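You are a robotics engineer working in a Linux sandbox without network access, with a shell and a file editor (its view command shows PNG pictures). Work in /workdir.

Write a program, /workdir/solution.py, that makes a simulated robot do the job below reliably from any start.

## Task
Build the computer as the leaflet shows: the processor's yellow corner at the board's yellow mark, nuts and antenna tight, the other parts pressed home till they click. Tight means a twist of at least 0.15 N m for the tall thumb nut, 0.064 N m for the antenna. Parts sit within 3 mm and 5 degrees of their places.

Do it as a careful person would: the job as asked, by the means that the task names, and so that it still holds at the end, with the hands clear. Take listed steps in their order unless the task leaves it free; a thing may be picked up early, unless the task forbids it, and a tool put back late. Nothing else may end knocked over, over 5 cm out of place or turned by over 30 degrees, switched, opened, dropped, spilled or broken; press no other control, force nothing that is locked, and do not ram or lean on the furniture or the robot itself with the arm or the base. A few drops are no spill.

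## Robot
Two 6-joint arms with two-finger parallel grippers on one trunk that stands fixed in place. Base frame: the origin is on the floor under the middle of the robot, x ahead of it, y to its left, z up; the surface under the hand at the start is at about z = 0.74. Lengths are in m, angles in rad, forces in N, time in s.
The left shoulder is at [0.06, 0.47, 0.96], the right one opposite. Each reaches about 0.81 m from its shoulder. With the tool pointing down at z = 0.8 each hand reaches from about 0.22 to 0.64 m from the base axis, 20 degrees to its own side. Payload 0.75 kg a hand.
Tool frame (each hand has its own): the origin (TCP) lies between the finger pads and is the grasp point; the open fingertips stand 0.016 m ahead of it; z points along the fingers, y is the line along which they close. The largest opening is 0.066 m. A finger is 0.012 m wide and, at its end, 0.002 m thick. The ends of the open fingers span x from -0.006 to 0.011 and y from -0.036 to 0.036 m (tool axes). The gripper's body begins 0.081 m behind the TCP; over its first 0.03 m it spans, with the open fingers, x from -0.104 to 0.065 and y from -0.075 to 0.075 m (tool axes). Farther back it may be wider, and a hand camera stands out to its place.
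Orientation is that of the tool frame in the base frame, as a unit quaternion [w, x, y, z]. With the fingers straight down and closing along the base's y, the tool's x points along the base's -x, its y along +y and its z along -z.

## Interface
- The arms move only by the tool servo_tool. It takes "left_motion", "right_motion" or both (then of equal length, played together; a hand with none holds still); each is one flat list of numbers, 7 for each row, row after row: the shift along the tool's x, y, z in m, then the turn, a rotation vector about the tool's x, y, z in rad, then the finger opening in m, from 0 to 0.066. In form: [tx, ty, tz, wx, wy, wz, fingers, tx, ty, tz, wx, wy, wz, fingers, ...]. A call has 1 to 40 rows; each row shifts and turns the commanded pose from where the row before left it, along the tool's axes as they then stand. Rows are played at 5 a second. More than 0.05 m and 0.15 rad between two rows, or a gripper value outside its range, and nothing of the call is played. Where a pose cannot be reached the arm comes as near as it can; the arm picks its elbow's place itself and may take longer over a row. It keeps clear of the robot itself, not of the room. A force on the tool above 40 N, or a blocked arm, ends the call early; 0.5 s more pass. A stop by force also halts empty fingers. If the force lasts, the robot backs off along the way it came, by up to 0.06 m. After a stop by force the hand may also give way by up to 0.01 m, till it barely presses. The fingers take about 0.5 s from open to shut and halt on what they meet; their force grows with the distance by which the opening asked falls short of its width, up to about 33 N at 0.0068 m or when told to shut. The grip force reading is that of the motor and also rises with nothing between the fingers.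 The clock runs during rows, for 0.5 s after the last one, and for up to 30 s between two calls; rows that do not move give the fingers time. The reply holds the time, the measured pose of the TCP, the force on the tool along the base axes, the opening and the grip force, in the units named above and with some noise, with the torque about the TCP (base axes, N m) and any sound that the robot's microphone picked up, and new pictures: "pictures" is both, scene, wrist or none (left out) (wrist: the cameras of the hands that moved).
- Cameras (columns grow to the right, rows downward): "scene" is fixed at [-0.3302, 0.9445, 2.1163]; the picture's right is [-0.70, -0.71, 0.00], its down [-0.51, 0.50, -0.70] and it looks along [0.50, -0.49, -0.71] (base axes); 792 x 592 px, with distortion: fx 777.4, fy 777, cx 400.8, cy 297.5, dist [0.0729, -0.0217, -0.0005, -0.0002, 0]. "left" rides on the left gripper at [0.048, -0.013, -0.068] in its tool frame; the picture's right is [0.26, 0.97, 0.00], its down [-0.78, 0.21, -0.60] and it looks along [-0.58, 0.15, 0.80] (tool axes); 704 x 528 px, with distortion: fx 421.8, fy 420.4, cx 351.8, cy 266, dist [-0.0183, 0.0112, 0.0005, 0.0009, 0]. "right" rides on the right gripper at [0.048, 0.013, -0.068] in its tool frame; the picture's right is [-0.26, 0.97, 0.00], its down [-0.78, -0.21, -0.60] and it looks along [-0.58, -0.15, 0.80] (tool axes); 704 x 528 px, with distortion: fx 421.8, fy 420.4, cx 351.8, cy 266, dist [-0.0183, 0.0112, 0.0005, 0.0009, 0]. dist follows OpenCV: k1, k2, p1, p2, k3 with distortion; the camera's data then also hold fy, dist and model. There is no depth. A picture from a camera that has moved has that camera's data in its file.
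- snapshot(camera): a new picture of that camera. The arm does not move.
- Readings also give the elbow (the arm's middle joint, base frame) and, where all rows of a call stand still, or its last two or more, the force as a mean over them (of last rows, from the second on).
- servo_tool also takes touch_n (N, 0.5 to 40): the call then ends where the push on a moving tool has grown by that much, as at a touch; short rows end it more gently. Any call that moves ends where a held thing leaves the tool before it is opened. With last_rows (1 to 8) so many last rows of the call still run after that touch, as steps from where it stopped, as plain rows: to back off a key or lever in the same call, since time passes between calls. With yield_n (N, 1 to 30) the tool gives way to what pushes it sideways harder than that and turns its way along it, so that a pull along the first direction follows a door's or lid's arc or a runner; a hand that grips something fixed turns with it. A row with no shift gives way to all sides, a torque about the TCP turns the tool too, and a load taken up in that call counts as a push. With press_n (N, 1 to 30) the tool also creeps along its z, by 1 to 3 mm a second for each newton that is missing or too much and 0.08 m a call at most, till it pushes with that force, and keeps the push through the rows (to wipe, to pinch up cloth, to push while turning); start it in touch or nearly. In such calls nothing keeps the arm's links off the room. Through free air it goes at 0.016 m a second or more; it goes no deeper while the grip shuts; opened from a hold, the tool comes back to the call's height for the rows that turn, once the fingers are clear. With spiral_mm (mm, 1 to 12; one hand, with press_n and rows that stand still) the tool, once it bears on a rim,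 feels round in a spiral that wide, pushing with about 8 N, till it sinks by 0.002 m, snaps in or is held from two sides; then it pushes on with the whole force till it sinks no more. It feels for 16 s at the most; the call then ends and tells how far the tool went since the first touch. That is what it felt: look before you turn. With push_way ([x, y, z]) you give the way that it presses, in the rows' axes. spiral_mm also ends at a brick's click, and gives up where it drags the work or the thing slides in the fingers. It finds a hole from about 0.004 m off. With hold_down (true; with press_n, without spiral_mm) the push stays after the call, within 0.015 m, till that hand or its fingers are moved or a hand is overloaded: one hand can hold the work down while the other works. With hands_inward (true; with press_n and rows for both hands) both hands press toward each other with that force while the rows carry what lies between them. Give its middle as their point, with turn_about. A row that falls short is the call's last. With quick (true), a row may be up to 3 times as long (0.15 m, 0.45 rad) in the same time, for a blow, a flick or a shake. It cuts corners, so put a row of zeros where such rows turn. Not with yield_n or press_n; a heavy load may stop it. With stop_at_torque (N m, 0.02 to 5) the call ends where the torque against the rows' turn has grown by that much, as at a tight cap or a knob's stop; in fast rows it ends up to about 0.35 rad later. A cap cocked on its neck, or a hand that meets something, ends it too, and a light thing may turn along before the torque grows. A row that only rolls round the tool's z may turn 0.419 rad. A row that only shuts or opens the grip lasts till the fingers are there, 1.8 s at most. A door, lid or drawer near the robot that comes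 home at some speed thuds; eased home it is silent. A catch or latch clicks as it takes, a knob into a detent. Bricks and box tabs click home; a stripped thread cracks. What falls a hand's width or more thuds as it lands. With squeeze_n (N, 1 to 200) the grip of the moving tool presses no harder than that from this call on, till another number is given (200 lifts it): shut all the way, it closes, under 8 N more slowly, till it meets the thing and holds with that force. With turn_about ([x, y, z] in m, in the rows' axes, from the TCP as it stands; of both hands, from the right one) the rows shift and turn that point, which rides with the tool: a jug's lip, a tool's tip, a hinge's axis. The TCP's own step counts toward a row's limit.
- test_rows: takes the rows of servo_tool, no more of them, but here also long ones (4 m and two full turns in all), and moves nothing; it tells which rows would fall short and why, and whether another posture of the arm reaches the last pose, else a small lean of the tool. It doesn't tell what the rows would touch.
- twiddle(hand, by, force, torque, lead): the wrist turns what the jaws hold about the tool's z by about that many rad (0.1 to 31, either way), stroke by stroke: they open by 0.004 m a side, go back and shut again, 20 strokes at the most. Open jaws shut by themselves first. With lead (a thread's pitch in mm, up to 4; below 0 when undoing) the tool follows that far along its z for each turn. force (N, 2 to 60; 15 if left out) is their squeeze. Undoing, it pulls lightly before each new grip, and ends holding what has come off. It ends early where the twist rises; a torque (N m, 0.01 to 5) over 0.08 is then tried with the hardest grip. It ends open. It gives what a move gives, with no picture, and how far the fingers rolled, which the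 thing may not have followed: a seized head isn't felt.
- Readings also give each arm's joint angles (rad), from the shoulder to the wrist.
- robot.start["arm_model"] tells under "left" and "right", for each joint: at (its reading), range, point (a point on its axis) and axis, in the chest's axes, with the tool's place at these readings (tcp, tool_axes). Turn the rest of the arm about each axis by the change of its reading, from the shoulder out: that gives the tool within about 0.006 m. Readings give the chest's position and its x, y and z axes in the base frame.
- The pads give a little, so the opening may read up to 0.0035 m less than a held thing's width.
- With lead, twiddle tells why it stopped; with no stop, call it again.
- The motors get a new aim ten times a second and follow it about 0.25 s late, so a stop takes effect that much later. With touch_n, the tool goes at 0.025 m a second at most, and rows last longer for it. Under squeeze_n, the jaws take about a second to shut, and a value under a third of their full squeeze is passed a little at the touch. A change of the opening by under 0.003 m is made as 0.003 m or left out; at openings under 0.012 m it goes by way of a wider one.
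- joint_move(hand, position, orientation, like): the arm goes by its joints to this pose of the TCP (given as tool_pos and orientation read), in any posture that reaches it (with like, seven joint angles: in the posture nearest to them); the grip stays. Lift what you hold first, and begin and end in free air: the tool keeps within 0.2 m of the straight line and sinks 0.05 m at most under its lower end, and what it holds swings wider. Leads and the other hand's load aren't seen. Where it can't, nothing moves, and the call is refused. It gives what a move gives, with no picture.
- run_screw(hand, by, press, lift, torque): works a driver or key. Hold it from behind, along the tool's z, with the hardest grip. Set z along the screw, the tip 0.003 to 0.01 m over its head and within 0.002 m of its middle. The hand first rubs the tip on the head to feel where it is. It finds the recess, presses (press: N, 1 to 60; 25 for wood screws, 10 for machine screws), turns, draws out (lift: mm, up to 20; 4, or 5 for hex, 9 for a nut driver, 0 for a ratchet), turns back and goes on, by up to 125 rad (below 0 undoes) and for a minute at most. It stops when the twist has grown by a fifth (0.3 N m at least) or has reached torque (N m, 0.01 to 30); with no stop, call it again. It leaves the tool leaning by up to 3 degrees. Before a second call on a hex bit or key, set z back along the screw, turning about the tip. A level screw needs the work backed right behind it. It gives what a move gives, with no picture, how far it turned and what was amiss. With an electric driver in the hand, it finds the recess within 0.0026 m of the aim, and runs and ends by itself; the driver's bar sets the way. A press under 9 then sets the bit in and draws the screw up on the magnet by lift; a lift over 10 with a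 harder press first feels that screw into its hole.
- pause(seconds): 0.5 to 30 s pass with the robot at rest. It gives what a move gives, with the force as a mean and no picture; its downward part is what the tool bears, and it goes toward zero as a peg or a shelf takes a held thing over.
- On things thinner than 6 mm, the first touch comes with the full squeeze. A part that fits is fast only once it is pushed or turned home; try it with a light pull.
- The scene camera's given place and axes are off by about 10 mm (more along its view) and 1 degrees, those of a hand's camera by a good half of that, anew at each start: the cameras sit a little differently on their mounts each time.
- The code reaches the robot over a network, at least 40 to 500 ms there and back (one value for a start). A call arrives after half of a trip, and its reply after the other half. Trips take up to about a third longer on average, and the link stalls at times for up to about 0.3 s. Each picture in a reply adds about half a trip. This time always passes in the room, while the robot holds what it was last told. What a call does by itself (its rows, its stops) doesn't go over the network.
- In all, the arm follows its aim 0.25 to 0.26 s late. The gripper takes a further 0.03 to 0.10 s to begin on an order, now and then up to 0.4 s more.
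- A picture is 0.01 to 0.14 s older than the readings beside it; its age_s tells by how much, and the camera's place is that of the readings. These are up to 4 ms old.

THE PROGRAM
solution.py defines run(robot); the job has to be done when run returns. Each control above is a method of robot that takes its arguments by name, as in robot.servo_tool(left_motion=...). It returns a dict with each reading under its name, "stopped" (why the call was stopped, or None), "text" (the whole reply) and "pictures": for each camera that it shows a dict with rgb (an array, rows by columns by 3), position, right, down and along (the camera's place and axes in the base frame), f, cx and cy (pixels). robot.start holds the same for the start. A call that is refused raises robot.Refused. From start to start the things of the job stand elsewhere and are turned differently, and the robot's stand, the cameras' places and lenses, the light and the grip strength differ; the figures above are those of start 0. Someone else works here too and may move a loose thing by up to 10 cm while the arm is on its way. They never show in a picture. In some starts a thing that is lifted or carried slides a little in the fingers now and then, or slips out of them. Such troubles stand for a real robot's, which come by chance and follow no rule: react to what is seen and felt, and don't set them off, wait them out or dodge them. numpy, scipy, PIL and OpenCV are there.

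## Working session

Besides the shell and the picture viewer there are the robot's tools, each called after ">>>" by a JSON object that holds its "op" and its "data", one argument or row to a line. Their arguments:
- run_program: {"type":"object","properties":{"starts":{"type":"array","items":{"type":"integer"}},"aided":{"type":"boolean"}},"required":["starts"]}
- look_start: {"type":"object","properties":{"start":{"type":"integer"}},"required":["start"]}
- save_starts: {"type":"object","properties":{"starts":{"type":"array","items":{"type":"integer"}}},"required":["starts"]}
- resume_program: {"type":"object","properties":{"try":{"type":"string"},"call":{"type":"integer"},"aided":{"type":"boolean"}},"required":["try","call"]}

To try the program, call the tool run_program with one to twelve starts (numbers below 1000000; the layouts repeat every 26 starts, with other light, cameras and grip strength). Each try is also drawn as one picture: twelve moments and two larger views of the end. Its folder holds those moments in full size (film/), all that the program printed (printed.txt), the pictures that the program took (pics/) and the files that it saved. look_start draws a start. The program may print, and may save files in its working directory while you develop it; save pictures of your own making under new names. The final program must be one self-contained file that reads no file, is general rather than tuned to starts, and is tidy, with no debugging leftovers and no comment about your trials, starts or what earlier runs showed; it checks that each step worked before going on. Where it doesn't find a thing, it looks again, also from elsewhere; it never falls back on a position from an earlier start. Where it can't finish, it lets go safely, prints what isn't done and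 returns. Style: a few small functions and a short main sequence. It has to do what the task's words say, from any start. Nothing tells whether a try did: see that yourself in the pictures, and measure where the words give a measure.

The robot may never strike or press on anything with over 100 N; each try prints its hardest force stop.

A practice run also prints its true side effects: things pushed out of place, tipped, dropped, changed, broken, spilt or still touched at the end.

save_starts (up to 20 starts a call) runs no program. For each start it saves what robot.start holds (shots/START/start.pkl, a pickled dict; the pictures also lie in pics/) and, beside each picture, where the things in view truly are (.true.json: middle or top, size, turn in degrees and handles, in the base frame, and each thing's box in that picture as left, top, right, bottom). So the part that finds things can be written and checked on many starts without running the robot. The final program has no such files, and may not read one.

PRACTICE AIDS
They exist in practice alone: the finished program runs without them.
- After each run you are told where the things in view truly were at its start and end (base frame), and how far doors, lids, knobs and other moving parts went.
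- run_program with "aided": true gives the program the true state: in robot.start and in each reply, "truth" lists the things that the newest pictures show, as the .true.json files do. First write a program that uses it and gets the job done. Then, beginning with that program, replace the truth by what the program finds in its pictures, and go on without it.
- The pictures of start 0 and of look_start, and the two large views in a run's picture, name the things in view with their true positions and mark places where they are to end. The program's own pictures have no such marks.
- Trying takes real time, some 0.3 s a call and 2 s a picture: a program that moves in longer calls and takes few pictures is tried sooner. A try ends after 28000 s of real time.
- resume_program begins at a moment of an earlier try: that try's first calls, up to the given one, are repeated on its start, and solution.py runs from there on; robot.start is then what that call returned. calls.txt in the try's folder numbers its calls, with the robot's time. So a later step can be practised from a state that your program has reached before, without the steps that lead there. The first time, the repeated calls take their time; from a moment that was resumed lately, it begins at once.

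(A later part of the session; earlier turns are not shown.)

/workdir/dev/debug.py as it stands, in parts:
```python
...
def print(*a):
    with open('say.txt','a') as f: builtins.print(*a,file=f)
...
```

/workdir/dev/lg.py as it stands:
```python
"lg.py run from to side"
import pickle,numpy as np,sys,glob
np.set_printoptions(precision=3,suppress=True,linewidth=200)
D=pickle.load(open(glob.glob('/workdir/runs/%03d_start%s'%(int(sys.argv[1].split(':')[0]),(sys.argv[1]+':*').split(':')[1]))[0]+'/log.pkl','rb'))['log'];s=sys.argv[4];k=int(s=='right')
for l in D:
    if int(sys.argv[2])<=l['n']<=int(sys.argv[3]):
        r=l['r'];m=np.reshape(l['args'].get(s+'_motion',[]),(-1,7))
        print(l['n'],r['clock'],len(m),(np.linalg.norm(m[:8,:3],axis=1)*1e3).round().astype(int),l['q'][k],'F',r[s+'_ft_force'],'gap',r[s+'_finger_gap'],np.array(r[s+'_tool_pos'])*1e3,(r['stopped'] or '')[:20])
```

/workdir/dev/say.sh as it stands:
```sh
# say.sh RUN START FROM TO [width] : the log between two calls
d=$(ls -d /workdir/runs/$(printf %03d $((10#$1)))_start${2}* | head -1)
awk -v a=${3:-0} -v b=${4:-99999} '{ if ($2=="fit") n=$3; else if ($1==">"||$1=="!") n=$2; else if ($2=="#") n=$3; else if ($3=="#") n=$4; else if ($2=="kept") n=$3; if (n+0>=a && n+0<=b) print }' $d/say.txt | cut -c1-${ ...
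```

```bash
cd /workdir && for a in "313 109 116 left" "313 276 282 left" "313 922 929 right" "315 180 186 left" "315 690 696 right" "320 131 137 left"; do set -- $a; echo "== $a"; python3 dev/lg.py 60:$1 $2 $3 $4 | cut -c1-200; done; grep -h "left the tool" runs/0[45]*/say.txt runs/060*/say.txt | cut -c1-150 | head -30
```

```text
== 313 109 116 left
109 195.4 3 [0 0 0] [-0.876  0.562  1.81   0.595  0.578 -1.358] F [-1.6, 1.5, 0.2] gap 0.0369 [408.4 147.6 783.9] 
110 196.6 3 [13 13 11] [-0.877  0.517  1.809  0.559  0.618 -1.323] F [2.2, -1.9, -7.1] gap 0.0459 [407.9 148.3 802.8] 
111 197.3 1 [0] [-0.876  0.516  1.809  0.559  0.617 -1.321] F [2.6, -2.8, -7.7] gap 0.0459 [408.  148.2 803.3] 
112 201.9 0 [] [-0.877  0.514  1.808  0.559  0.62  -1.321] F [2.6, -2.0, -6.4] gap 0.0459 [408.2 147.6 804.6] 
113 203.0 0 [] [-0.877  0.513  1.808  0.559  0.62  -1.321] F [2.9, -2.4, -6.4] gap 0.0459 [408.3 147.5 805. ] 
114 207.2 17 [28 28 31 31 32 33 33 34] [-0.061  0.872  1.043 -0.002  0.878 -0.065] F [2.2, -0.3, 4.7] gap 0.0659 [677.5 432.  818.1] 
115 208.0 1 [0] [-0.061  0.873  1.044 -0.002  0.878 -0.065] F [1.9, 0.0, 3.7] gap 0.0659 [677.4 432.1 817.8] 
116 209.7 4 [0 0 0 0] [-0.061  0.873  1.046 -0.002  0.877 -0.065] F [0.2, -0.5, 3.9] gap 0.0659 [676.8 432.  817.1] 
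== 313 276 282 left
276 511.2 3 [2 0 0] [-0.152  0.377  2.083 -0.033  0.764 -0.154] F [-8.3, 0.9, 2.3] gap 0.0386 [393.9 414.3 784.9] 
277 512.4 3 [2 0 0] [-0.148  0.377  2.075 -0.037  0.773 -0.154] F [-7.2, 0.9, 2.0] gap 0.0386 [395.6 414.8 786.5] 
278 513.8 3 [0 0 0] [-0.148  0.379  2.074 -0.033  0.773 -0.168] F [-4.8, 2.3, 1.9] gap 0.0194 [395.9 415.2 786.1] 
279 514.9 3 [0 0 0] [-0.149  0.379  2.073 -0.033  0.773 -0.168] F [-4.8, 0.9, 2.6] gap 0.0194 [396.1 415.1 786.1] 
280 516.7 6 [5 5 5 5 5 0] [-0.149  0.353  2.068 -0.031  0.812 -0.18 ] F [0.4, -0.3, -8.2] gap 0.0194 [394.9 415.2 796.5] 
281 518.5 4 [4 4 4 0] [-0.147  0.313  2.068 -0.033  0.835 -0.168] F [0.9, 1.0, 0.7] gap 0.0 [397.  415.4 810.8] stopped in row 4 (le
282 520.1 5 [2 2 0 0 0] [-0.147  0.313  2.068 -0.033  0.857 -0.169] F [0.0, 0.0, -2.2] gap 0.0 [392.7 415.8 811.2] 
== 313 922 929 right
922 1693.7 3 [0 0 0] [ 0.349  0.829  1.304  0.637  0.75  -1.281] F [1.6, -1.4, 5.8] gap 0.0072 [ 577.8 -195.1  788.5] 
923 1694.9 3 [0 0 0] [ 0.349  0.829  1.305  0.639  0.751 -1.281] F [2.0, -0.8, 6.9] gap 0.0072 [ 577.8 -195.1  788.5] 
924 1697.1 8 [4 4 4 4 4 4 4 0] [ 0.352  0.819  1.305  0.616  0.764 -1.265] F [16.7, 6.2, -6.1] gap 0.0071 [ 575.8 -195.4  792.3] 
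925 1698.2 3 [4 4 0] [ 0.352  0.809  1.305  0.621  0.767 -1.257] F [5.8, 3.3, -7.3] gap 0.0071 [ 576.9 -194.5  798.2] 
926 1699.6 4 [5 5 5 0] [ 0.349  0.786  1.303  0.604  0.793 -1.232] F [-0.8, 0.5, -6.7] gap 0.007 [ 576.2 -196.2  809.9] 
927 1701.0 4 [5 5 5 0] [ 0.349  0.761  1.303  0.592  0.802 -1.215] F [0.8, 1.7, -7.3] gap 0.007 [ 578.3 -196.2  823.9] 
928 1709.8 40 [13 13 13 13 13 13 13 13] [ 1.166  0.835  0.827  0.195  1.011 -0.478] F [-8.4, -19.1, -2.0] gap 0.001 [286.9 141.9 914.9] 
929 1711.2 0 [] [ 1.166  0.835  0.826  0.194  1.01  -0.478] F [-6.7, -17.2, -1.0] gap 0.001 [286.9 142.2 915.1] 
== 315 180 186 left
180 324.5 4 [13 13  9  9] [-0.686  0.586  1.765 -1.286  0.625  1.843] F [4.2, -4.5, -7.4] gap 0.0659 [392.2  53.5 828.5] 
181 325.4 1 [0] [-0.685  0.585  1.766 -1.286  0.625  1.843] F [4.3, -3.4, -7.8] gap 0.0659 [392.1  53.6 828.8] 
182 329.6 0 [] [-0.686  0.583  1.765 -1.285  0.625  1.843] F [3.3, -4.0, -6.4] gap 0.0659 [392.4  53.3 830. ] 
183 330.8 0 [] [-0.685  0.583  1.765 -1.285  0.625  1.843] F [3.0, -3.4, -6.4] gap 0.0659 [392.5  53.3 830.3] 
184 335.4 15 [30 16 18 19 21 22 23 25] [-0.344  0.589  1.51  -0.052  0.855  0.152] F [0.6, -0.8, 4.0] gap 0.0659 [540.3 289.8 829.3] 
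185 336.2 1 [0] [-0.343  0.589  1.51  -0.052  0.855  0.152] F [1.0, -0.3, 3.9] gap 0.0659 [540.1 290.  828.9] 
186 337.8 4 [0 0 0 0] [-0.343  0.589  1.511 -0.052  0.855  0.152] F [0.7, -1.0, 4.2] gap 0.0659 [539.8 290.2 828.7] 
== 315 690 696 right
690 1299.8 3 [0 0 0] [0.5   0.597 1.443 0.023 1.031 0.581] F [-0.6, 0.4, 4.3] gap 0.007 [ 496.6 -227.2  839.9] 
691 1301.8 7 [5 5 5 5 5 5 0] [0.499 0.59  1.431 0.024 1.058 0.574] F [8.1, 5.8, -5.9] gap 0.007 [ 496.2 -227.4  846.6] 
692 1303.0 3 [3 3 0] [0.499 0.581 1.431 0.023 1.063 0.574] F [2.7, 1.5, -7.8] gap 0.007 [ 496.5 -227.6  851. ] 
693 1304.4 4 [4 4 4 0] [0.499 0.561 1.42  0.028 1.09  0.574] F [0.7, -0.7, -8.3] gap 0.007 [ 496.  -227.   863.4] 
694 1305.9 4 [4 4 4 0] [0.499 0.546 1.404 0.028 1.121 0.574] F [0.7, -0.1, -7.8] gap 0.007 [ 496.3 -226.8  875.3] 
695 1307.9 7 [17 33 33 33 33  7  0] [0.706 0.527 1.378 0.017 1.184 0.696] F [3.6, 3.5, 1.7] gap 0.0 [ 436.  -145.7  891.9] stopped in row 5 (ri
696 1309.4 0 [] [0.705 0.527 1.378 0.017 1.184 0.696] F [2.8, 2.8, 1.2] gap 0.0 [ 436.  -145.8  891.8] 
== 320 131 137 left
131 236.0 3 [13 13 10] [-0.912  0.517  1.897  0.969  0.546 -1.817] F [3.1, -4.9, -8.0] gap 0.0458 [414.9 151.4 801. ] 
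132 236.9 1 [0] [-0.912  0.516  1.897  0.969  0.547 -1.817] F [4.0, -4.4, -6.5] gap 0.0458 [414.8 151.5 801.1] 
133 241.5 0 [] [-0.912  0.513  1.897  0.967  0.548 -1.817] F [3.3, -3.5, -5.4] gap 0.0458 [415.1 151.6 802.4] 
134 242.8 0 [] [-0.911  0.513  1.897  0.967  0.548 -1.817] F [3.0, -3.0, -7.0] gap 0.0458 [415.2 151.6 802.6] 
135 247.0 17 [28 27 32 32 32 32 33 33] [ 0.001  0.861  1.087 -0.288  0.767  0.442] F [5.1, 0.0, 4.4] gap 0.0658 [690.  431.4 823.4] 
136 247.9 1 [0] [ 0.001  0.861  1.088 -0.288  0.765  0.443] F [4.7, -0.8, 4.8] gap 0.0658 [689.9 431.4 823. ] 
137 249.7 4 [0 0 0 0] [ 0.001  0.862  1.089 -0.288  0.766  0.443] F [3.2, -0.4, 3.0] gap 0.0658 [689.5 431.6 822.2] 
  ! 80 servo_tool {} stopped in row 5 (left hand): the held thing left the tool; the commanded pose is now the measured one []
  ! 753 servo_tool {} stopped in row 5 (right hand): the held thing left the tool; the commanded pose is now the measured one []
  ! 170 servo_tool {} stopped in row 5 (left hand): the held thing left the tool; the commanded pose is now the measured one []
  ! 931 servo_tool {} stopped in row 23 (right hand): the held thing left the tool; the commanded pose is now the measured one ['heard: thud, thud']
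  ! 144 servo_tool {} stopped in row 4 (left hand): the held thing left the tool; the commanded pose is now the measured one []
  ! 937 servo_tool {} stopped in row 9 (right hand): the held thing left the tool; the commanded pose is now the measured one []
  ! 77 servo_tool {} stopped in row 5 (left hand): the held thing left the tool; the commanded pose is now the measured one []
  ! 295 servo_tool {} stopped in row 11 (left hand): the held thing left the tool; the commanded pose is now the measured one ['heard: thud']
  ! 81 servo_tool {} stopped in row 5 (left hand): the held thing left the tool; the commanded pose is now the measured one []
  ! 111 servo_tool {} stopped in row 13 (left hand): the held thing left the tool; the commanded pose is now the measured one []
  ! 76 servo_tool {} stopped in row 4 (left hand): the held thing left the tool; the commanded pose is now the measured one []
  ! 85 servo_tool {} stopped in row 5 (left hand): the held thing left the tool; the commanded pose is now the measured one []
  ! 155 servo_tool {} stopped in row 6 (left hand): the held thing left the tool; the commanded pose is now the measured one []
  ! 297 servo_tool {'stop_at_torque': 0.105} stopped in row 7 (left hand): the held thing left the tool; the commanded pose is now the measured one []
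  ! 281 servo_tool {} stopped in row 4 (left hand): the held thing left the tool; the commanded pose is now the measured one []
  ! 695 servo_tool {} stopped in row 5 (right hand): the held thing left the tool; the commanded pose is now the measured one []
```

```bash
cd /workdir && ls runs/060_start313/film | head -20; cat runs/060_start313/calls.txt | sed -n 926,936p | cut -c1-200; python3 dev/lg.py 60:313 927 934 right | cut -c1-200; bash dev/say.sh 060 310 940 1000 190 | head -70
```

```text
00_0s.png
01_49s.png
02_101s.png
03_181s.png
04_287s.png
05_448s.png
06_649s.png
07_800s.png
08_995s.png
09_1295s.png
10_1594s.png
11_1869s.png
926 1699.6 s servo_tool
927 1701.0 s servo_tool
928 1709.8 s servo_tool
929 1711.2 s servo_tool
930 1712.3 s servo_tool
931 1713.1 s servo_tool
932 1717.7 s servo_tool
933 1719.1 s servo_tool
934 1721.0 s servo_tool
935 1724.7 s servo_tool
936 1725.5 s servo_tool
927 1701.0 4 [5 5 5 0] [ 0.349  0.761  1.303  0.592  0.802 -1.215] F [0.8, 1.7, -7.3] gap 0.007 [ 578.3 -196.2  823.9] 
928 1709.8 40 [13 13 13 13 13 13 13 13] [ 1.166  0.835  0.827  0.195  1.011 -0.478] F [-8.4, -19.1, -2.0] gap 0.001 [286.9 141.9 914.9] 
929 1711.2 0 [] [ 1.166  0.835  0.826  0.194  1.01  -0.478] F [-6.7, -17.2, -1.0] gap 0.001 [286.9 142.2 915.1] 
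930 1712.3 0 [] [ 1.166  0.835  0.826  0.194  1.009 -0.478] F [-7.3, -16.0, -1.3] gap 0.001 [287.  142.4 915.2] 
931 1713.1 0 [] [ 1.166  0.835  0.825  0.194  1.01  -0.478] F [-5.9, -16.5, -1.4] gap 0.001 [287.  142.3 915.4] 
932 1717.7 40 [3 3 3 3 3 3 3 3] [ 1.239  1.108  0.267  0.164  1.284 -0.4  ] F [-2.4, -8.0, 0.3] gap 0.001 [252.6 184.6 924.7] 
933 1719.1 3 [0 0 0] [ 1.241  1.13   0.238  0.159  1.311 -0.393] F [-1.6, -6.0, 0.8] gap 0.015 [251.6 182.5 918.4] 
934 1721.0 6 [6 6 7 7 7 7] [ 1.241  0.965  0.532  0.159  1.292 -0.4  ] F [9.0, 25.5, 0.2] gap 0.015 [241.5 153.3 918.7] 
   . fit 943 right card rack 0.72 575 u 0.9 [-0.2  0.4 -0.3 -0.1  0.1  1.3]
   . slid card rack [-0.   0.9  0.2 -0.1  0.   1.4] from home [-19.8   1.5   0.2  -0.1   0.1 -10.6]
   . plan [-12.5  -9.9  60.5  35.2 -35.2  84.9] 0.0 [ 0.17  0.95  1.12  0.89  1.03 -1.68] [ 1.06  0.98  1.    0.7   0.59 -0.97]
   . right travel [ 0.617 -0.247  0.865] spare 0.008 3
   . fit 945 right card rack 0.72 415 u 2.8 [ 0.   0.4  0.9  0.1 -0.1  0.5]
   . fit 945 right graphics card 0.71 323 u 0.3 [-0.   0.   0.1 -0.   0.   0.1]
   . fit 947 right card rack 0.73 591 u 0.6 [-0.   0.1  0.1 -0.   0.   0. ]
   . fit 947 right graphics card 0.81 477 u 0.6 [-0.2  0.2 -0.2  0.1  0.3  0.1]
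   . at grip [ 0.1  0.1  0.6 -0.2 -0.1  0.4]
shut # 953 p [ 616.9 -246.5  804.5] lag [-0.  5. -1.  1.  1.  2.] F [-9.5 -1.5  3.5] gap 26.7
shut # 954 p [ 616.9 -246.5  804.6] lag [-0.  4. -0.  2.  0.  0.] F [-9.5 -1.5  2. ] gap 26.7
haul # 955 p [ 613.4 -247.8  805.2] lag [  0. -44.   0.   5.  -1.   4.] F [ 21.6   3.9 -10.4] gap 26.7
haul # 956 p [ 615.2 -247.3  811.7] lag [  1. -50.  -5.  11.  -3.   4.] F [  9.3   1.9 -11. ] gap 26.7
haul # 957 p [ 617.7 -246.1  818.1] lag [  1. -46.  -8.   8.   2.   6.] F [ 18.1   1.8 -10.4] gap 26.7
haul # 958 p [ 616.5 -246.8  828.3] lag [  1. -45. -10.   7.   4.   9.] F [  7.1   2.1 -10.7] gap 26.7
haul # 959 p [ 615.7 -246.4  839.4] lag [  0. -45. -15.   5.   4.  17.] F [ 10.7   2.2 -10.9] gap 26.7
== kept 959 picked graphics card t 1697.2
   . right travel [0.333 0.153 0.851] spare 0.0043 5
   . watch 39
   . left travel [0.257 0.266 0.915] spare 0.007 1
   . left travel [0.257 0.266 0.915] spare 0.007 1
   . fit 963 left board 0.73 900 u 0.5 [-0.3 -0.1  0.2 -0.  -0.  -0. ]
   . fit 963 right board 1.0 57 u 0.6 [ 0.3 -0.5 -0.4 -0.  -0.  -0. ]
   . fit 963 left graphics card 0.21 700 u 1.7 [-0.2 -0.7 -0.9 -1.7  0.5 -0.7]
   . fit 963 right graphics card 0.23 458 u 3.3 [-0.3 -4.6  0.2 -4.6 -0.4  1.4]
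   . fit 963 left graphics card 0.25 699 u 2.5 [ -0.9   0.7 -11.3  -1.5   0.4   1.3]
   . fit 963 right graphics card 0.38 688 u 1.8 [-0.8 -3.9 -7.7 -7.5  0.4  1. ]
  > 963 [ 0.3 -2.2 28.3 -0.7 -1.   0.4] [-0.5 -5.8 21.1 -8.1 -0.7  1.3] 0.38 F [1.8 2.8 5.7] true z 17 [ 1.9 -1.9 17.6] 4
   . fit 965 left board 0.79 900 u 0.4 [-0.1  0.1 -0.  -0.   0.  -0. ]
   . fit 965 right board 0.89 35 u 0.3 [ 0.   0.1  0.2  0.  -0.   0. ]
   . fit 965 left graphics card 0.26 709 u 3.5 [-0.9 -1.3 -1.6 -1.7  0.2  0.4]
   . fit 965 right graphics card 0.07 676 u 2.0 [ 0.4  1.1  0.   1.1 -0.3  0.2]
   . fit 965 left graphics card 0.27 702 u 0.9 [ 0.5 -2.3 -2.2 -2.  -0.7  0.1]
   . fit 965 right graphics card 0.28 589 u 2.9 [ -0.1  -4.5 -11.9  -8.2   0.9  -0.5]
  > 965 [ 0.1  2.8 20.3  0.3 -0.4  0.5] [ 0.   2.6 20.2  0.4 -0.4  0.5] 0.0 F [3.2 3.5 3.3] true z 20 [ 2.6 -0.7 18.1] 1
965 mishap I have lost sight of the graphics card
== kept 965 mishap  t 1717.5
   . left travel [0.3  0.46 1.02] spare 0.007 1
   . right travel [0.333 0.149 0.858] spare 0.0043 1
   . watch 36
   . left travel [0.201 0.185 0.905] spare 0.0024 5
   . left travel [0.201 0.185 0.905] spare 0.0024 5
   . fit 975 left board 0.7 900 u 2.4 [-1.3  0.2 -2.3  0.1  0.3  0.1]
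   . fit 975 right board 0.0 0 u 0.4 [-0.  -0.2 -0.2 -0.   0.   0. ]
   . fit 975 left board 0.7 900 u 2.3 [-1.3  0.2 -2.3  0.1  0.3  0. ]
   . fit 975 right board 0.0 0 u 0.9 [ 0.3  0.8  0.4  0.  -0.   0. ]
   . fit 975 left graphics card 0.22 631 u 2.9 [ 1.3  1.1  2.1  0.8 -0.2  0.1]
   . fit 975 right graphics card 0.08 538 u 1.2 [ 0.1 -0.5 -0.5 -0.7 -0.   0. ]
   . fit 975 left graphics card 0.22 634 u 1.4 [ 1.5  0.5  3.2  0.6 -1.3  1.3]
   . fit 975 right graphics card 0.35 681 u 2.1 [ 0.2 -4.7 -8.5 -4.4  0.4 -0.2]
  > 975 [-0.3  0.8 44.   0.6 -0.3  0.3] [-0.5  1.1 43.8  0.6 -0.3  0.1] 0.0 F [-0.3 -2.2  0. ] true z 41 [ 2.3 -2.5 17.7] 3
975 mishap I have lost sight of the graphics card
== kept 975 mishap  t 1737.5
   . left travel [0.3  0.46 1.02] spare 0.0025 6
   . right travel [ 0.616 -0.251  0.851] spare 0.0057 5
  ! 983 servo_tool {} stopped in row 8 (right hand): the arm was blocked; the commanded pose is now the measured one []
   . right travel [ 0.616 -0.251  0.851] spare 0.0057 5
   . fit 987 right card rack 0.64 99 u 1.8 [ 1.6 -0.6  0.5  0.  -0.1 -0.3]
   . fit 987 right card rack 0.73 99 u 0.3 [ 0.5 -0.1 -0.  -0.  -0.  -1.4]
  ! 992 servo_tool {} stopped in row 14 (right hand): the force on the tool passed its limit at 40 N (the readings are from after the stop); the commanded pose is now the measured one []
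  ! 993 servo_tool {'press_n': 9, 'spiral_mm': 3, 'push_way': [0.8013140403598179, 0.04784398255753203, 0.5963277304094279]} stopped in row 10 (right hand): it sank and bears again, or is he
   . plan [-12.5  -9.9  60.5  35.2 -35.2  84.9] 0.0 [ 0.16  0.91  1.14  0.93  1.03 -1.73] [ 1.06  0.98  1.    0.7   0.59 -0.98]
   . right travel [ 0.62  -0.247  0.885] spare 0.0013 1
   . fit 999 right card rack 0.35 410 u 1.9 [-1.3  1.4 -0.5  0.   0.1 -0.1]
   . fit 999 right card rack 0.36 411 u 0.5 [-1.5  1.  -0.3 -0.   0.  -0.9]
   . fit 999 right graphics card 0.33 377 u 0.7 [ 0.1  0.1 -0.4  0.  -0.2 -0.6]
   . fit 999 right graphics card 0.62 380 u 4.4 [ -0.9   0.1  -8.9 -10.4   2.7  -4. ]
```

```bash
cd /workdir && bash dev/say.sh 060 316 822 875 190 | head -60; bash dev/say.sh 060 310 290 350 190 | grep -v " fit " | head -30
```

```text
== kept 824 placed antenna t 1919.3
   . ===== graphics card
   . plan [-12.5 -14.4  57.2  50.5 -50.5  79.3] 0.0 [ 0.06  1.13  0.96  1.26  1.16 -1.99] [ 0.95  0.86  1.49  1.93  0.6  -2.33]
   . right travel [ 0.647 -0.268  0.86 ] spare 0.007 4
   . fit 826 right card rack 0.76 428 u 0.7 [-0.3  0.   0.4 -0.1  0.  -0. ]
   . fit 826 right graphics card 0.78 434 u 1.0 [-0.4 -0.2  0.3 -0.4  0.1 -0.4]
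   . fit 828 right card rack 0.49 900 u 2.7 [ 0.4  1.8 -0.1  0.4 -0.1  0.3]
   . fit 828 right card rack 0.44 900 u 2.1 [ 0.3  5.8 -0.1  0.3 -0.1  0.3]
   . fit 828 right graphics card 0.4 900 u 1.0 [-0.1  0.   0.1  0.6  0.1  0.4]
   . fit 828 right graphics card 0.51 557 u 3.0 [-2.   1.6  2.3 -1.7 -6.9 -8.1]
  ! 838 servo_tool {} stopped in row 2 (right hand): the force on the tool passed its limit at 45 N (the readings are from after the stop); the commanded pose is now the measured one []
   . at grip [-7.3 -4.1 -2.6  0.5 -0.7 -0.1]
840 mishap the fingers do not get round the graphics card
== kept 840 mishap  t 1951.5
   . plan [-12.5  -7.1  61.3  27.4 -27.4  86.9] 0.0 [ 0.24  0.89  1.13  0.59  0.78 -1.42] [ 1.03  0.88  1.12  0.48  0.66 -0.87]
   . right travel [ 0.64  -0.252  0.871] spare 0.006 2
   . fit 848 right card rack 0.23 583 u 1.9 [-1.1 -0.7 -1.6 -0.1  0.2 -0.1]
   . fit 848 right card rack 0.44 749 u 1.4 [ 3.8 -2.  -0.2 -0.   0.   6.6]
   . fit 848 right graphics card 0.52 579 u 0.4 [-0.1  0.  -0.1 -0.   0.2 -0. ]
   . fit 848 right graphics card 0.79 548 u 4.7 [-8.4  2.  -6.1  2.1  8.8  1.1]
   . fit 850 right card rack 0.37 678 u 3.4 [-1.9  0.3  0.1 -0.   0.  -0.1]
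   . fit 850 right card rack 0.38 676 u 0.9 [-2.   0.3  0.4  0.  -0.  -0.1]
   . fit 850 right graphics card 0.55 406 u 0.9 [-0.   0.1  0.3  0.4 -0.3  0.1]
   . fit 850 right graphics card 0.64 410 u 2.3 [ 0.  -5.1  3.  -0.  -1.1 -0. ]
   . at grip [-0.4  0.3  0.   0.1 -0.  -0.1]
shut # 858 p [ 642.1 -257.2  804.8] lag [ 0.  4.  0.  0. -0. -1.] F [-12.4  -1.9   0.9] gap 26.6
shut # 859 p [ 642.2 -257.1  804.8] lag [ 0.  4.  1.  0. -0. -1.] F [-9.3 -1.9  1.7] gap 26.6
haul # 860 p [ 640.3 -257.4  806.4] lag [ -0. -43.  -2.  -1.   4.   6.] F [ 2.8  0.3 -9.3] gap 26.6
haul # 861 p [ 640.2 -257.1  812.9] lag [ -2. -50.   1.   3.  -4.   5.] F [ -2.8   0.2 -10.3] gap 26.6
haul # 862 p [ 644.2 -256.6  834.1] lag [ -3. -42.   2.   3.   1.   8.] F [22.8  4.4 -7.9] gap 26.6
haul # 863 p [ 643.  -257.7  832.3] lag [-2. -2. -1.  4.  6. 10.] F [12.   1.8 -1.6] gap 26.6
haul # 864 p [ 640.3 -258.5  835.4] lag [  1. -40.  -7.   5.   1.   6.] F [-5.3 -1.3 -9.6] gap 26.6
haul # 865 p [ 641.3 -258.1  837.8] lag [  2. -44.  -7.   9.  -2.   5.] F [ 1.6  0.2 -9.5] gap 26.6
== kept 865 picked graphics card t 1999.9
   . right travel [0.34  0.105 0.853] spare 0.0043 5
   . watch 43
   . left travel [0.205 0.175 0.888] spare 0.0064 1
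   . left travel [0.205 0.175 0.888] spare 0.0064 1
   . fit 869 left board 0.8 900 u 1.0 [-0.6 -0.5 -0.1 -0.   0.1  0.1]
   . fit 869 right board 0.74 366 u 0.9 [-0.6 -0.3 -0.3 -0.1 -0.   0.1]
   . fit 869 left graphics card 0.71 635 u 1.7 [ 0.6 -2.5  0.9 -0.7 -0.3 -0.5]
   . fit 869 right graphics card 0.72 573 u 2.5 [-0.2 -0.3  0.6  0.2 -0.3 -0.1]
  > 869 [ 0.9 -4.6 23.9 -1.  -0.9  0.4] [ 2.1 -6.7 25.  -1.5 -1.5 -0.2] 0.72 F [ 2.8  3.5 -0.2] true z 42 [-3.2 -0.1 -0.4] 2
   . fit 871 left board 0.86 900 u 0.7 [ 0.  -0.1 -0.   0.  -0.   0. ]
   . fit 871 right board 0.78 493 u 2.6 [-0.2 -0.8  0.5 -0.  -0.1 -0.1]
   . fit 871 left graphics card 0.64 616 u 0.7 [ 0.3 -0.1  0.2 -0.1 -0.3 -0. ]
   . fit 871 right graphics card 0.69 571 u 1.0 [-0.1  0.  -0.1  0.  -0.  -0.1]
  > 871 [-0.8 -4.7  5.5 -1.1 -0.1 -0.4] [-0.2 -4.1  5.6 -1.  -0.3 -0.4] 0.69 F [ -9.6 -15.4   0.2] true z 25 [-3.  -0.1 -0.4] 1
  ! 322 servo_tool {'stop_at_torque': 0.105} stopped in row 8 (left hand): the torque grew by the amount asked; the commanded pose is now the measured one []
   . stroke 0.877 0.0 0.0 ('true z 33',)
322 mishap the fingers have slipped off the thumb nut
== kept 322 mishap  t 583.6
   . plan [ -1.7   0.   44.4   0.  -10.    0. ] -30.0 [-0.69  0.69  1.37  0.09  0.92 -0.18] [-0.69  0.69  1.37  0.09  0.92 -0.18]
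   . left travel [0.483 0.142 0.861] spare 0.0085 1
   . at grip [ 0.3  0.5  0.5  0.   0.1 -0. ]
  ! 344 servo_tool {'stop_at_torque': 0.105} stopped in row 5 (left hand): the torque grew by the amount asked; the commanded pose is now the measured one []
   . stroke 0.573 0.0001 0.0193 ('true z 33',)
```

```bash
cd /workdir && ls runs/060_start316/f082[68]* runs/060_start310/f0963*; python3 - <<'EOF'
import cv2,numpy as np,glob
g=lambda p,k:cv2.imread(sorted(glob.glob(p))[k])
a=[g('runs/060_start316/f0826*',0),g('runs/060_start316/f0828*',0),g('runs/060_start310/f0963*',2),g('runs/060_start310/f0963*',3)]
cv2.imwrite('dev/s.png',cv2.resize(np.vstack([np.hstack(a[:2]),np.hstack(a[2:])]),None,fx=.98,fy=.98))
EOF
```

```text
runs/060_start310/f0963_590_board.jpg
runs/060_start310/f0963_591_board.jpg
runs/060_start310/f0963_592_graphics_card.jpg
runs/060_start310/f0963_593_graphics_card.jpg
runs/060_start310/f0963_594_graphics_card.jpg
runs/060_start310/f0963_595_graphics_card.jpg
runs/060_start316/f0826_530_card_rack.jpg
runs/060_start316/f0826_531_graphics_card.jpg
runs/060_start316/f0828_532_card_rack.jpg
runs/060_start316/f0828_533_card_rack.jpg
runs/060_start316/f0828_534_graphics_card.jpg
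runs/060_start316/f0828_535_graphics_card.jpg
```

View /workdir/dev/s.png

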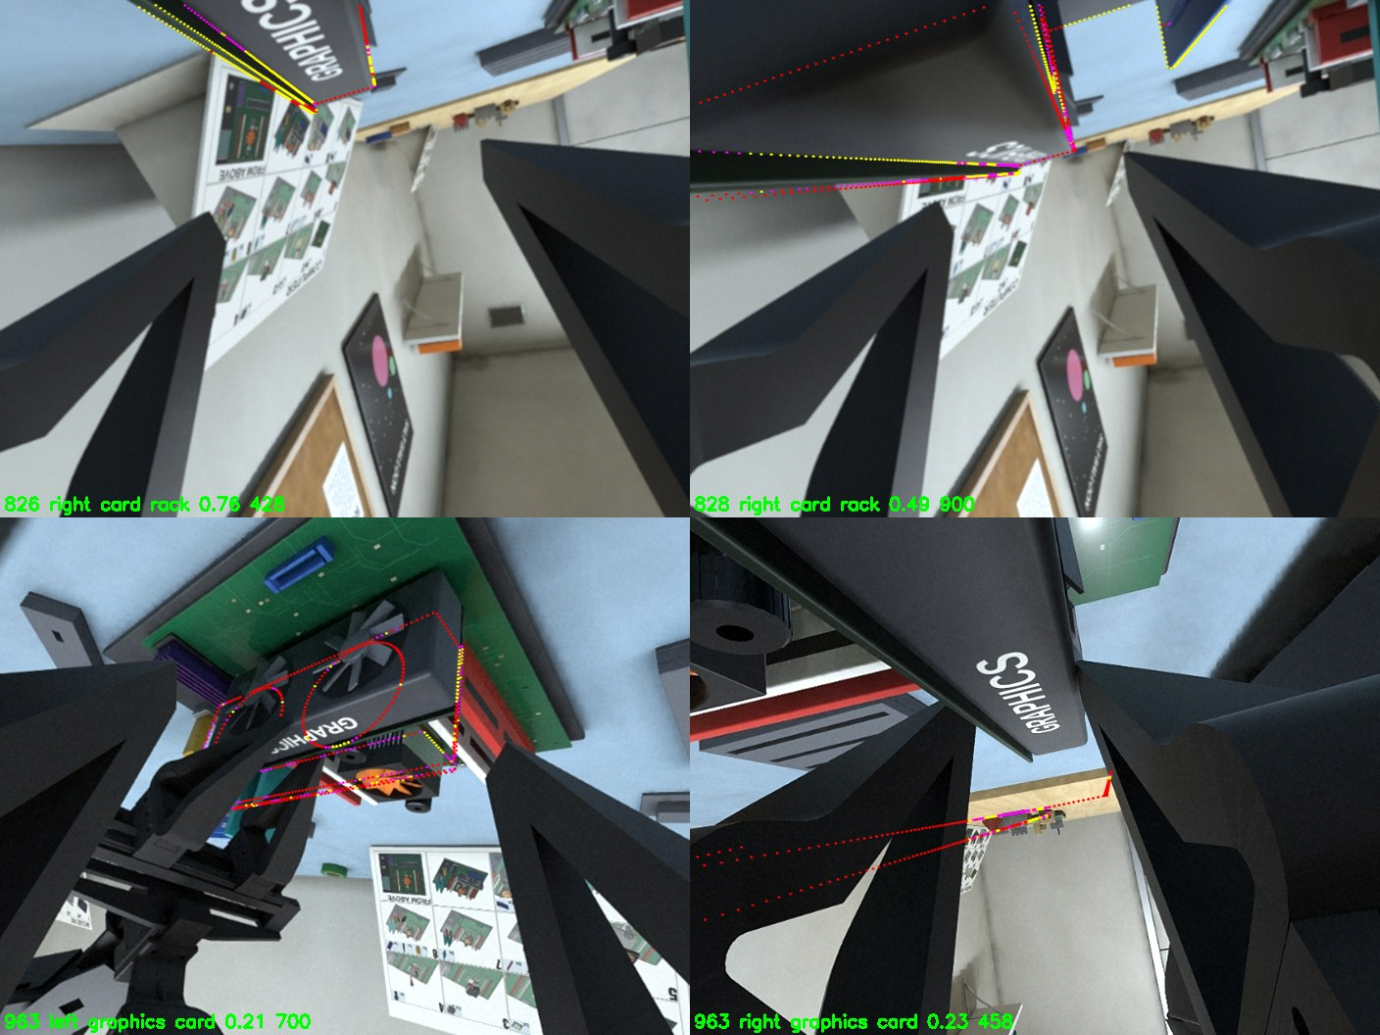

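```bash
cd /workdir && cat > dev/leans.py <<'EOF'
import glob,re,sys,numpy as np,collections
from scipy.spatial.transform import Rotation as R
A=collections.defaultdict(list)
for d in sorted(sum([glob.glob('/workdir/runs/%03d_*'%int(r)) for r in sys.argv[1:]],[])):
    part=None;moved=0
    for l in open(d+'/say.txt'):
        if '=====' in l: part=l.split('===== ')[1].strip();moved=0
        if '. move ' in l: moved=1
        if '. plan' in l:
            g=np.array(re.findall(r'\[([^\]]*)\]',l)[0].split(),float);M=R.from_rotvec(np.radians(g[3:])).as_matrix()
            A[part].append('%.0f'%(np.degrees(np.arcsin(M[2,0])))+'*'*moved)
for p,a in A.items(): print('%-20s'%p,' '.join('%s:%d'%kv for kv in sorted(collections.Counter(a).items(),key=lambda kv:float(kv[0].strip('*')))))
EOF
python3 dev/leans.py 57 58 59 60; cat dev/slid.py | head -20; python3 dev/slid.py 57 58 59 60 | cut -c1-170 | head -50
```

```text
processor            10:6 15:13 20:5 25:11 30:5 35:8 40:2 45:1
cooler               15:6 20:6 25:6 30:3 35:6 40*:1 40:2 45*:4 45:1 50:2 55*:1 60:1
thumb nut            -10:1 -5:6 0:4 5:18 10:16 15:26 60:1
fan                  10:3 15:10 20:2 25:7 30:2 35:3 40:5 45:3
white memory stick   -20:4 -15:13 -10:6 -5:9 0:17 5:12 10:4 15:3
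red memory stick     -25:3 -20:10 -15:6 -10:4 -5:9 0:18 5:9 10:2 15:5 20:1 25:1
drive                0:2 5:13 10:5 15:10 20:13 25:14 30:5 35:6
flash stick          -20:5 -5:8 0:8 5:12 10:4 15:1
heat sink            -10:4 -5:4 0:9 5:2 10:13 15:3
antenna              -5:14 0:15 5:5
graphics card        -35*:2 25*:2 30*:3 35*:3 35:1 40*:5 45*:11 50*:2 60*:5 65:1
sound card           10*:2 15:1 20:3 20*:2 25:4 25*:3 30:3 30*:2 35:7 35*:3 40*:1
import sys,re,glob,numpy as np
np.set_printoptions(precision=1,suppress=True,linewidth=200)
for r in sys.argv[1:]:
  for f in sorted(glob.glob(f'/workdir/runs/{int(r):03d}_start*/say.txt')):
    out=[];name=None;want=False
    for l in open(f):
        if '== kept' in l and 'picked' in l: name=l.split('picked')[1].split(' t ')[0].strip();want=True
        if 'held thing left' in l: out.append('DROP:'+str(name))
        if l.startswith('  >') and want:
            a,b=[np.array(x.split(),float) for x in re.findall(r'\[([^\]]*)\]',l)[:2]]
            d=b-a;want=False
            out.append('%s %.0f/%.0f'%(name[:2],d[2],np.abs(d[3:5]).max()))
    print(f.split('/')[-2][4:],' | '.join(out))
start221 pr -1/1
start234 pr -1/1
start235 pr 0/1
start236 pr 1/1
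start237 pr -1/0
start240 pr -1/1
start243 pr -1/3
start246 pr -1/1
start248 DROP:None | pr -1/1
start251 pr -0/0
start253 pr 0/1
start256 pr 0/1
start223 pr 0/1 | co -3/1 | th -1/0 | th -1/0 | fa -0/0 | wh -1/0 | wh -1/1 | re -1/1 | re -1/0 | dr -1/0 | dr 0/0 | fl 1/1 | he -0/0 | an 0/1 | gr -14/0
start261 pr 0/1 | co -0/1 | th 0/1 | th 1/0 | fa -1/0 | wh -0/0 | wh 0/1 | re -0/1 | re 0/1 | dr 1/0 | dr 1/0 | fl 1/0 | he 3/0 | an -0/0 | gr 2/0
start262 pr 0/0 | co 1/0 | th 0/1 | th -0/1 | fa -4/7 | wh -4/0 | wh 0/1 | re 0/1 | re 0/3 | dr 1/0 | dr 1/0 | fl 1/1 | he 0/0 | an 0/0
start265 pr -0/0 | co -7/2 | th -1/0 | DROP:thumb nut | fa -1/0 | wh -6/1 | wh -1/1 | re -1/1 | re -0/1 | dr 0/0 | dr -1/3 | fl 1/0 | he 1/0 | an 1/0 | gr -6/1 | so 1/2
start266 pr -2/1 | co -1/0 | th -0/1 | th -1/1 | fa -1/0 | wh -2/1 | wh -1/0 | re -1/2 | re -2/2 | dr -0/0 | dr -0/1 | fl 1/0 | he -0/4 | an 0/1 | gr -0/0 | so -0/1
start269 pr 0/1 | co -0/0 | th -1/0 | th 1/1 | fa 1/0 | wh -2/1 | wh -0/0 | re 0/1 | re 0/1 | dr 0/0 | dr 1/1 | fl 1/1 | he -0/0 | an -0/0 | gr -1/0
start271 pr -2/1 | co -2/0 | th -1/1 | th -1/0 | fa -2/0 | wh -3/1 | wh -2/2 | re -3/1 | re -2/1 | dr -4/2 | dr 0/0 | fl 1/0 | he -0/2 | an 0/0 | gr -0/1 | so -1/1
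start272 pr -1/1 | co -1/1 | th 0/1 | th -1/0 | fa -1/0 | wh -2/1 | wh -1/0 | re -0/2 | re -0/2 | dr 0/0 | dr -1/1 | fl 0/0 | he -1/2 | an -1/1 | so -6/1
start274 DROP:None | pr -1/1 | co -1/0 | th -1/0 | th -2/0 | fa -1/0 | wh -2/1 | wh -1/2 | re -2/1 | re -1/1 | dr -3/0 | dr -1/0 | fl -0/0 | he 0/0 | an 0/0 | gr -2/1 | s
start277 DROP:processor
start279 pr 1/0 | co 0/0 | th 0/1 | th 0/0 | fa -0/0 | wh -1/0 | wh 0/1 | re -1/1 | re -0/1 | dr 1/0 | dr 0/0 | fl 1/0 | he 1/0 | an -0/0 | gr 0/1 | so 0/0
start281 DROP:None | pr -1/1 | co -1/0 | th -0/1 | th -0/1 | fa -1/0 | wh -1/1 | wh -1/1 | re -1/1 | re 1/1 | dr 0/0 | dr 1/0 | fl 1/1 | he 1/1 | an 0/1 | gr -1/1 | so 0/
start287 pr 1/1 | co 0/0 | th -0/1 | th 2/2 | fa -0/0 | wh -0/1 | wh 0/1 | re 0/2 | re 0/1 | dr 1/0 | dr 0/1 | fl 0/0 | he 3/1 | an 1/0 | gr 2/0 | so 3/1
start288 pr 1/1 | co 0/1 | th 0/1 | th -1/0 | fa 1/0 | wh -0/0 | wh 0/2 | re -1/1 | re -1/2 | dr 0/0 | dr -1/0 | fl 1/0 | he 0/1 | he -2/1 | an -0/0 | gr -1/1 | so -0/1
start293 pr 0/1 | co 1/0 | th 0/0 | th 1/0 | fa -0/0 | wh -1/0 | wh -1/1 | re -1/1 | re -1/1 | dr -0/0 | dr 0/1 | fl 1/1 | he -3/1 | an -0/0 | gr -1/0 | so -1/0
start294 pr -0/1 | co -1/0 | th -1/1 | th -1/1 | fa -1/0 | wh -1/0 | wh -1/1 | re -1/1 | re -0/2 | dr -0/1 | dr -0/1 | fl 1/2 | he -1/0 | an -0/0 | gr -2/0 | so -7/1
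start295 
start298 pr -1/1 | co -8/5 | th -0/1 | th -0/0 | fa -1/1 | wh -1/1 | wh -1/0 | re -1/2 | re -3/2 | dr -1/1 | dr -1/1 | fl 1/1 | he -1/0 | an 0/1 | gr -2/1 | so -2/0
start300 DROP:None | DROP:processor | pr 1/1 | co -1/1 | th -1/1 | th -2/0 | fa -1/0 | wh -2/1 | wh -1/1 | re -12/2 | re -11/2 | dr 0/0 | dr -0/1 | fl 1/0 | he -3/0 | an 
start301 pr 1/1 | co -1/1 | th -1/1 | th -1/1 | fa -1/0 | wh -1/1 | wh -0/1 | re -0/2 | re 0/1 | dr 0/0 | dr 1/0 | fl 1/0 | he -0/1 | an -0/2 | gr -1/1 | so -2/0
start308 pr 1/1 | co 0/0 | th 0/0 | DROP:thumb nut | th -1/0 | fa -1/0 | wh -1/1 | wh -1/1 | re -1/2 | re -1/0 | dr -1/0 | dr -0/0 | fl 0/1 | he -1/1 | an -0/0 | gr -2/1 
start309 pr -0/1 | co -0/0 | th -0/0 | th -1/1 | fa -1/0 | wh -1/1 | wh -1/1 | re -1/2 | re -0/1 | dr -1/0 | dr -0/1 | fl 1/0 | he -0/0 | an 0/1 | gr -2/0 | so -1/1
start310 pr -2/4 | co -2/1 | th 0/1 | th -1/1 | fa -1/1 | wh -1/1 | wh -0/0 | re -0/1 | re -0/0 | dr 0/0 | dr 1/1 | fl -1/1 | he 0/0 | an 0/1 | gr -0/0 | so -11/1
start311 pr -0/1 | co -0/0 | th -1/1 | th -0/1 | fa -0/0 | wh 0/1 | wh -1/1 | re 0/2 | re -0/1 | dr -0/0 | dr -0/1 | fl 2/1 | he -1/1 | an 0/1 | gr -3/0 | so -3/1
start288 pr 2/1 | co 0/0 | th -0/0 | th -0/1 | fa 0/0 | wh -0/0 | wh -1/1 | re -1/1 | re -0/2 | dr -0/0 | dr -0/0 | fl 0/1 | he 1/1 | an -0/0 | gr -0/1 | so 0/0
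start295 pr 0/1 | co 1/1 | th -0/0 | th -0/2 | fa 0/0 | wh -3/2 | wh -0/2 | re -1/2 | re -5/1 | dr 0/0 | dr 0/0 | fl -0/0 | he -1/0 | an -0/0 | gr -0/0 | so -1/1
start310 pr -0/1 | co -1/0 | th 0/0 | th -1/0 | fa -1/0 | wh -1/1 | wh -5/0 | re -0/1 | re 0/0 | dr 0/0 | dr -0/1 | fl 0/1 | he 1/0 | an 0/1 | gr -7/7 | gr -8/9 | so -0/0
start312 pr -1/1 | co -2/1 | th -1/0 | th 1/0 | fa -1/0 | wh -1/1 | wh -1/0 | re -1/1 | re 1/2 | dr -0/0 | dr -0/1 | fl 0/0 | he 1/0 | an -0/2 | gr -1/0 | so -2/1
start313 pr 0/0 | co 0/1 | th -1/0 | DROP:thumb nut | th 3/0 | fa -0/0 | wh -6/1 | wh 1/1 | re -1/1 | re -0/0 | dr 1/0 | dr -6/1 | fl 1/1 | he 3/0 | an 0/1 | gr 0/1
start314 pr -0/1 | co 0/0 | th -0/0 | th 0/1 | fa -1/0 | wh 1/0 | wh -0/1 | re 0/1 | re 0/2 | dr -0/1 | dr -0/1 | fl 0/0 | he 1/0 | an -0/0 | gr -1/0 | so -1/0
start315 pr -1/1 | co -5/3 | th -1/1 | th -1/1 | fa -1/0 | wh -1/1 | wh -0/0 | re -1/2 | re -1/0 | dr -0/0 | DROP:drive | fl 0/0 | he 0/0 | an -0/0 | gr -1/0 | so -2/1
start316 pr 0/0 | co -1/0 | th -0/0 | th -1/0 | fa -0/0 | wh 0/1 | wh 0/3 | re 0/1 | re 0/1 | dr -1/0 | dr 1/0 | fl 0/0 | he 1/1 | an 0/0 | gr 1/1 | so -1/0
start317 pr -0/1 | co -1/0 | th -1/0 | th -2/1 | fa -2/0 | wh -2/0 | wh -0/1 | re 2/1 | re -0/2 | dr 0/0 | dr 0/0 | fl 0/0 | he 1/1 | an 0/0 | gr -0/1 | so 2/1
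start318 pr -1/1 | co -1/0 | th -1/0 | th -1/1 | fa -1/0 | wh -1/1 | wh -0/1 | re -0/2 | re 0/2 | dr -0/0 | dr 0/0 | fl -1/1 | he 1/0 | an -0/1 | gr -1/0 | so 0/1
start319 pr 1/1 | co 0/0 | th -1/0 | th 1/0 | fa 0/0 | wh -1/1 | wh 0/1 | re -0/1 | re -0/1 | dr -0/0 | dr -0/1 | fl -0/0 | he 1/0 | an -1/0 | gr -1/0 | so -1/2
start320 pr -1/0 | co -1/0 | th -1/0 | th -1/1 | fa -1/0 | wh -1/0 | wh -1/1 | re -1/1 | re -0/3 | dr -0/0 | dr -0/1 | fl 0/0 | he 0/0 | an -0/1 | gr -2/1 | so -2/1
```

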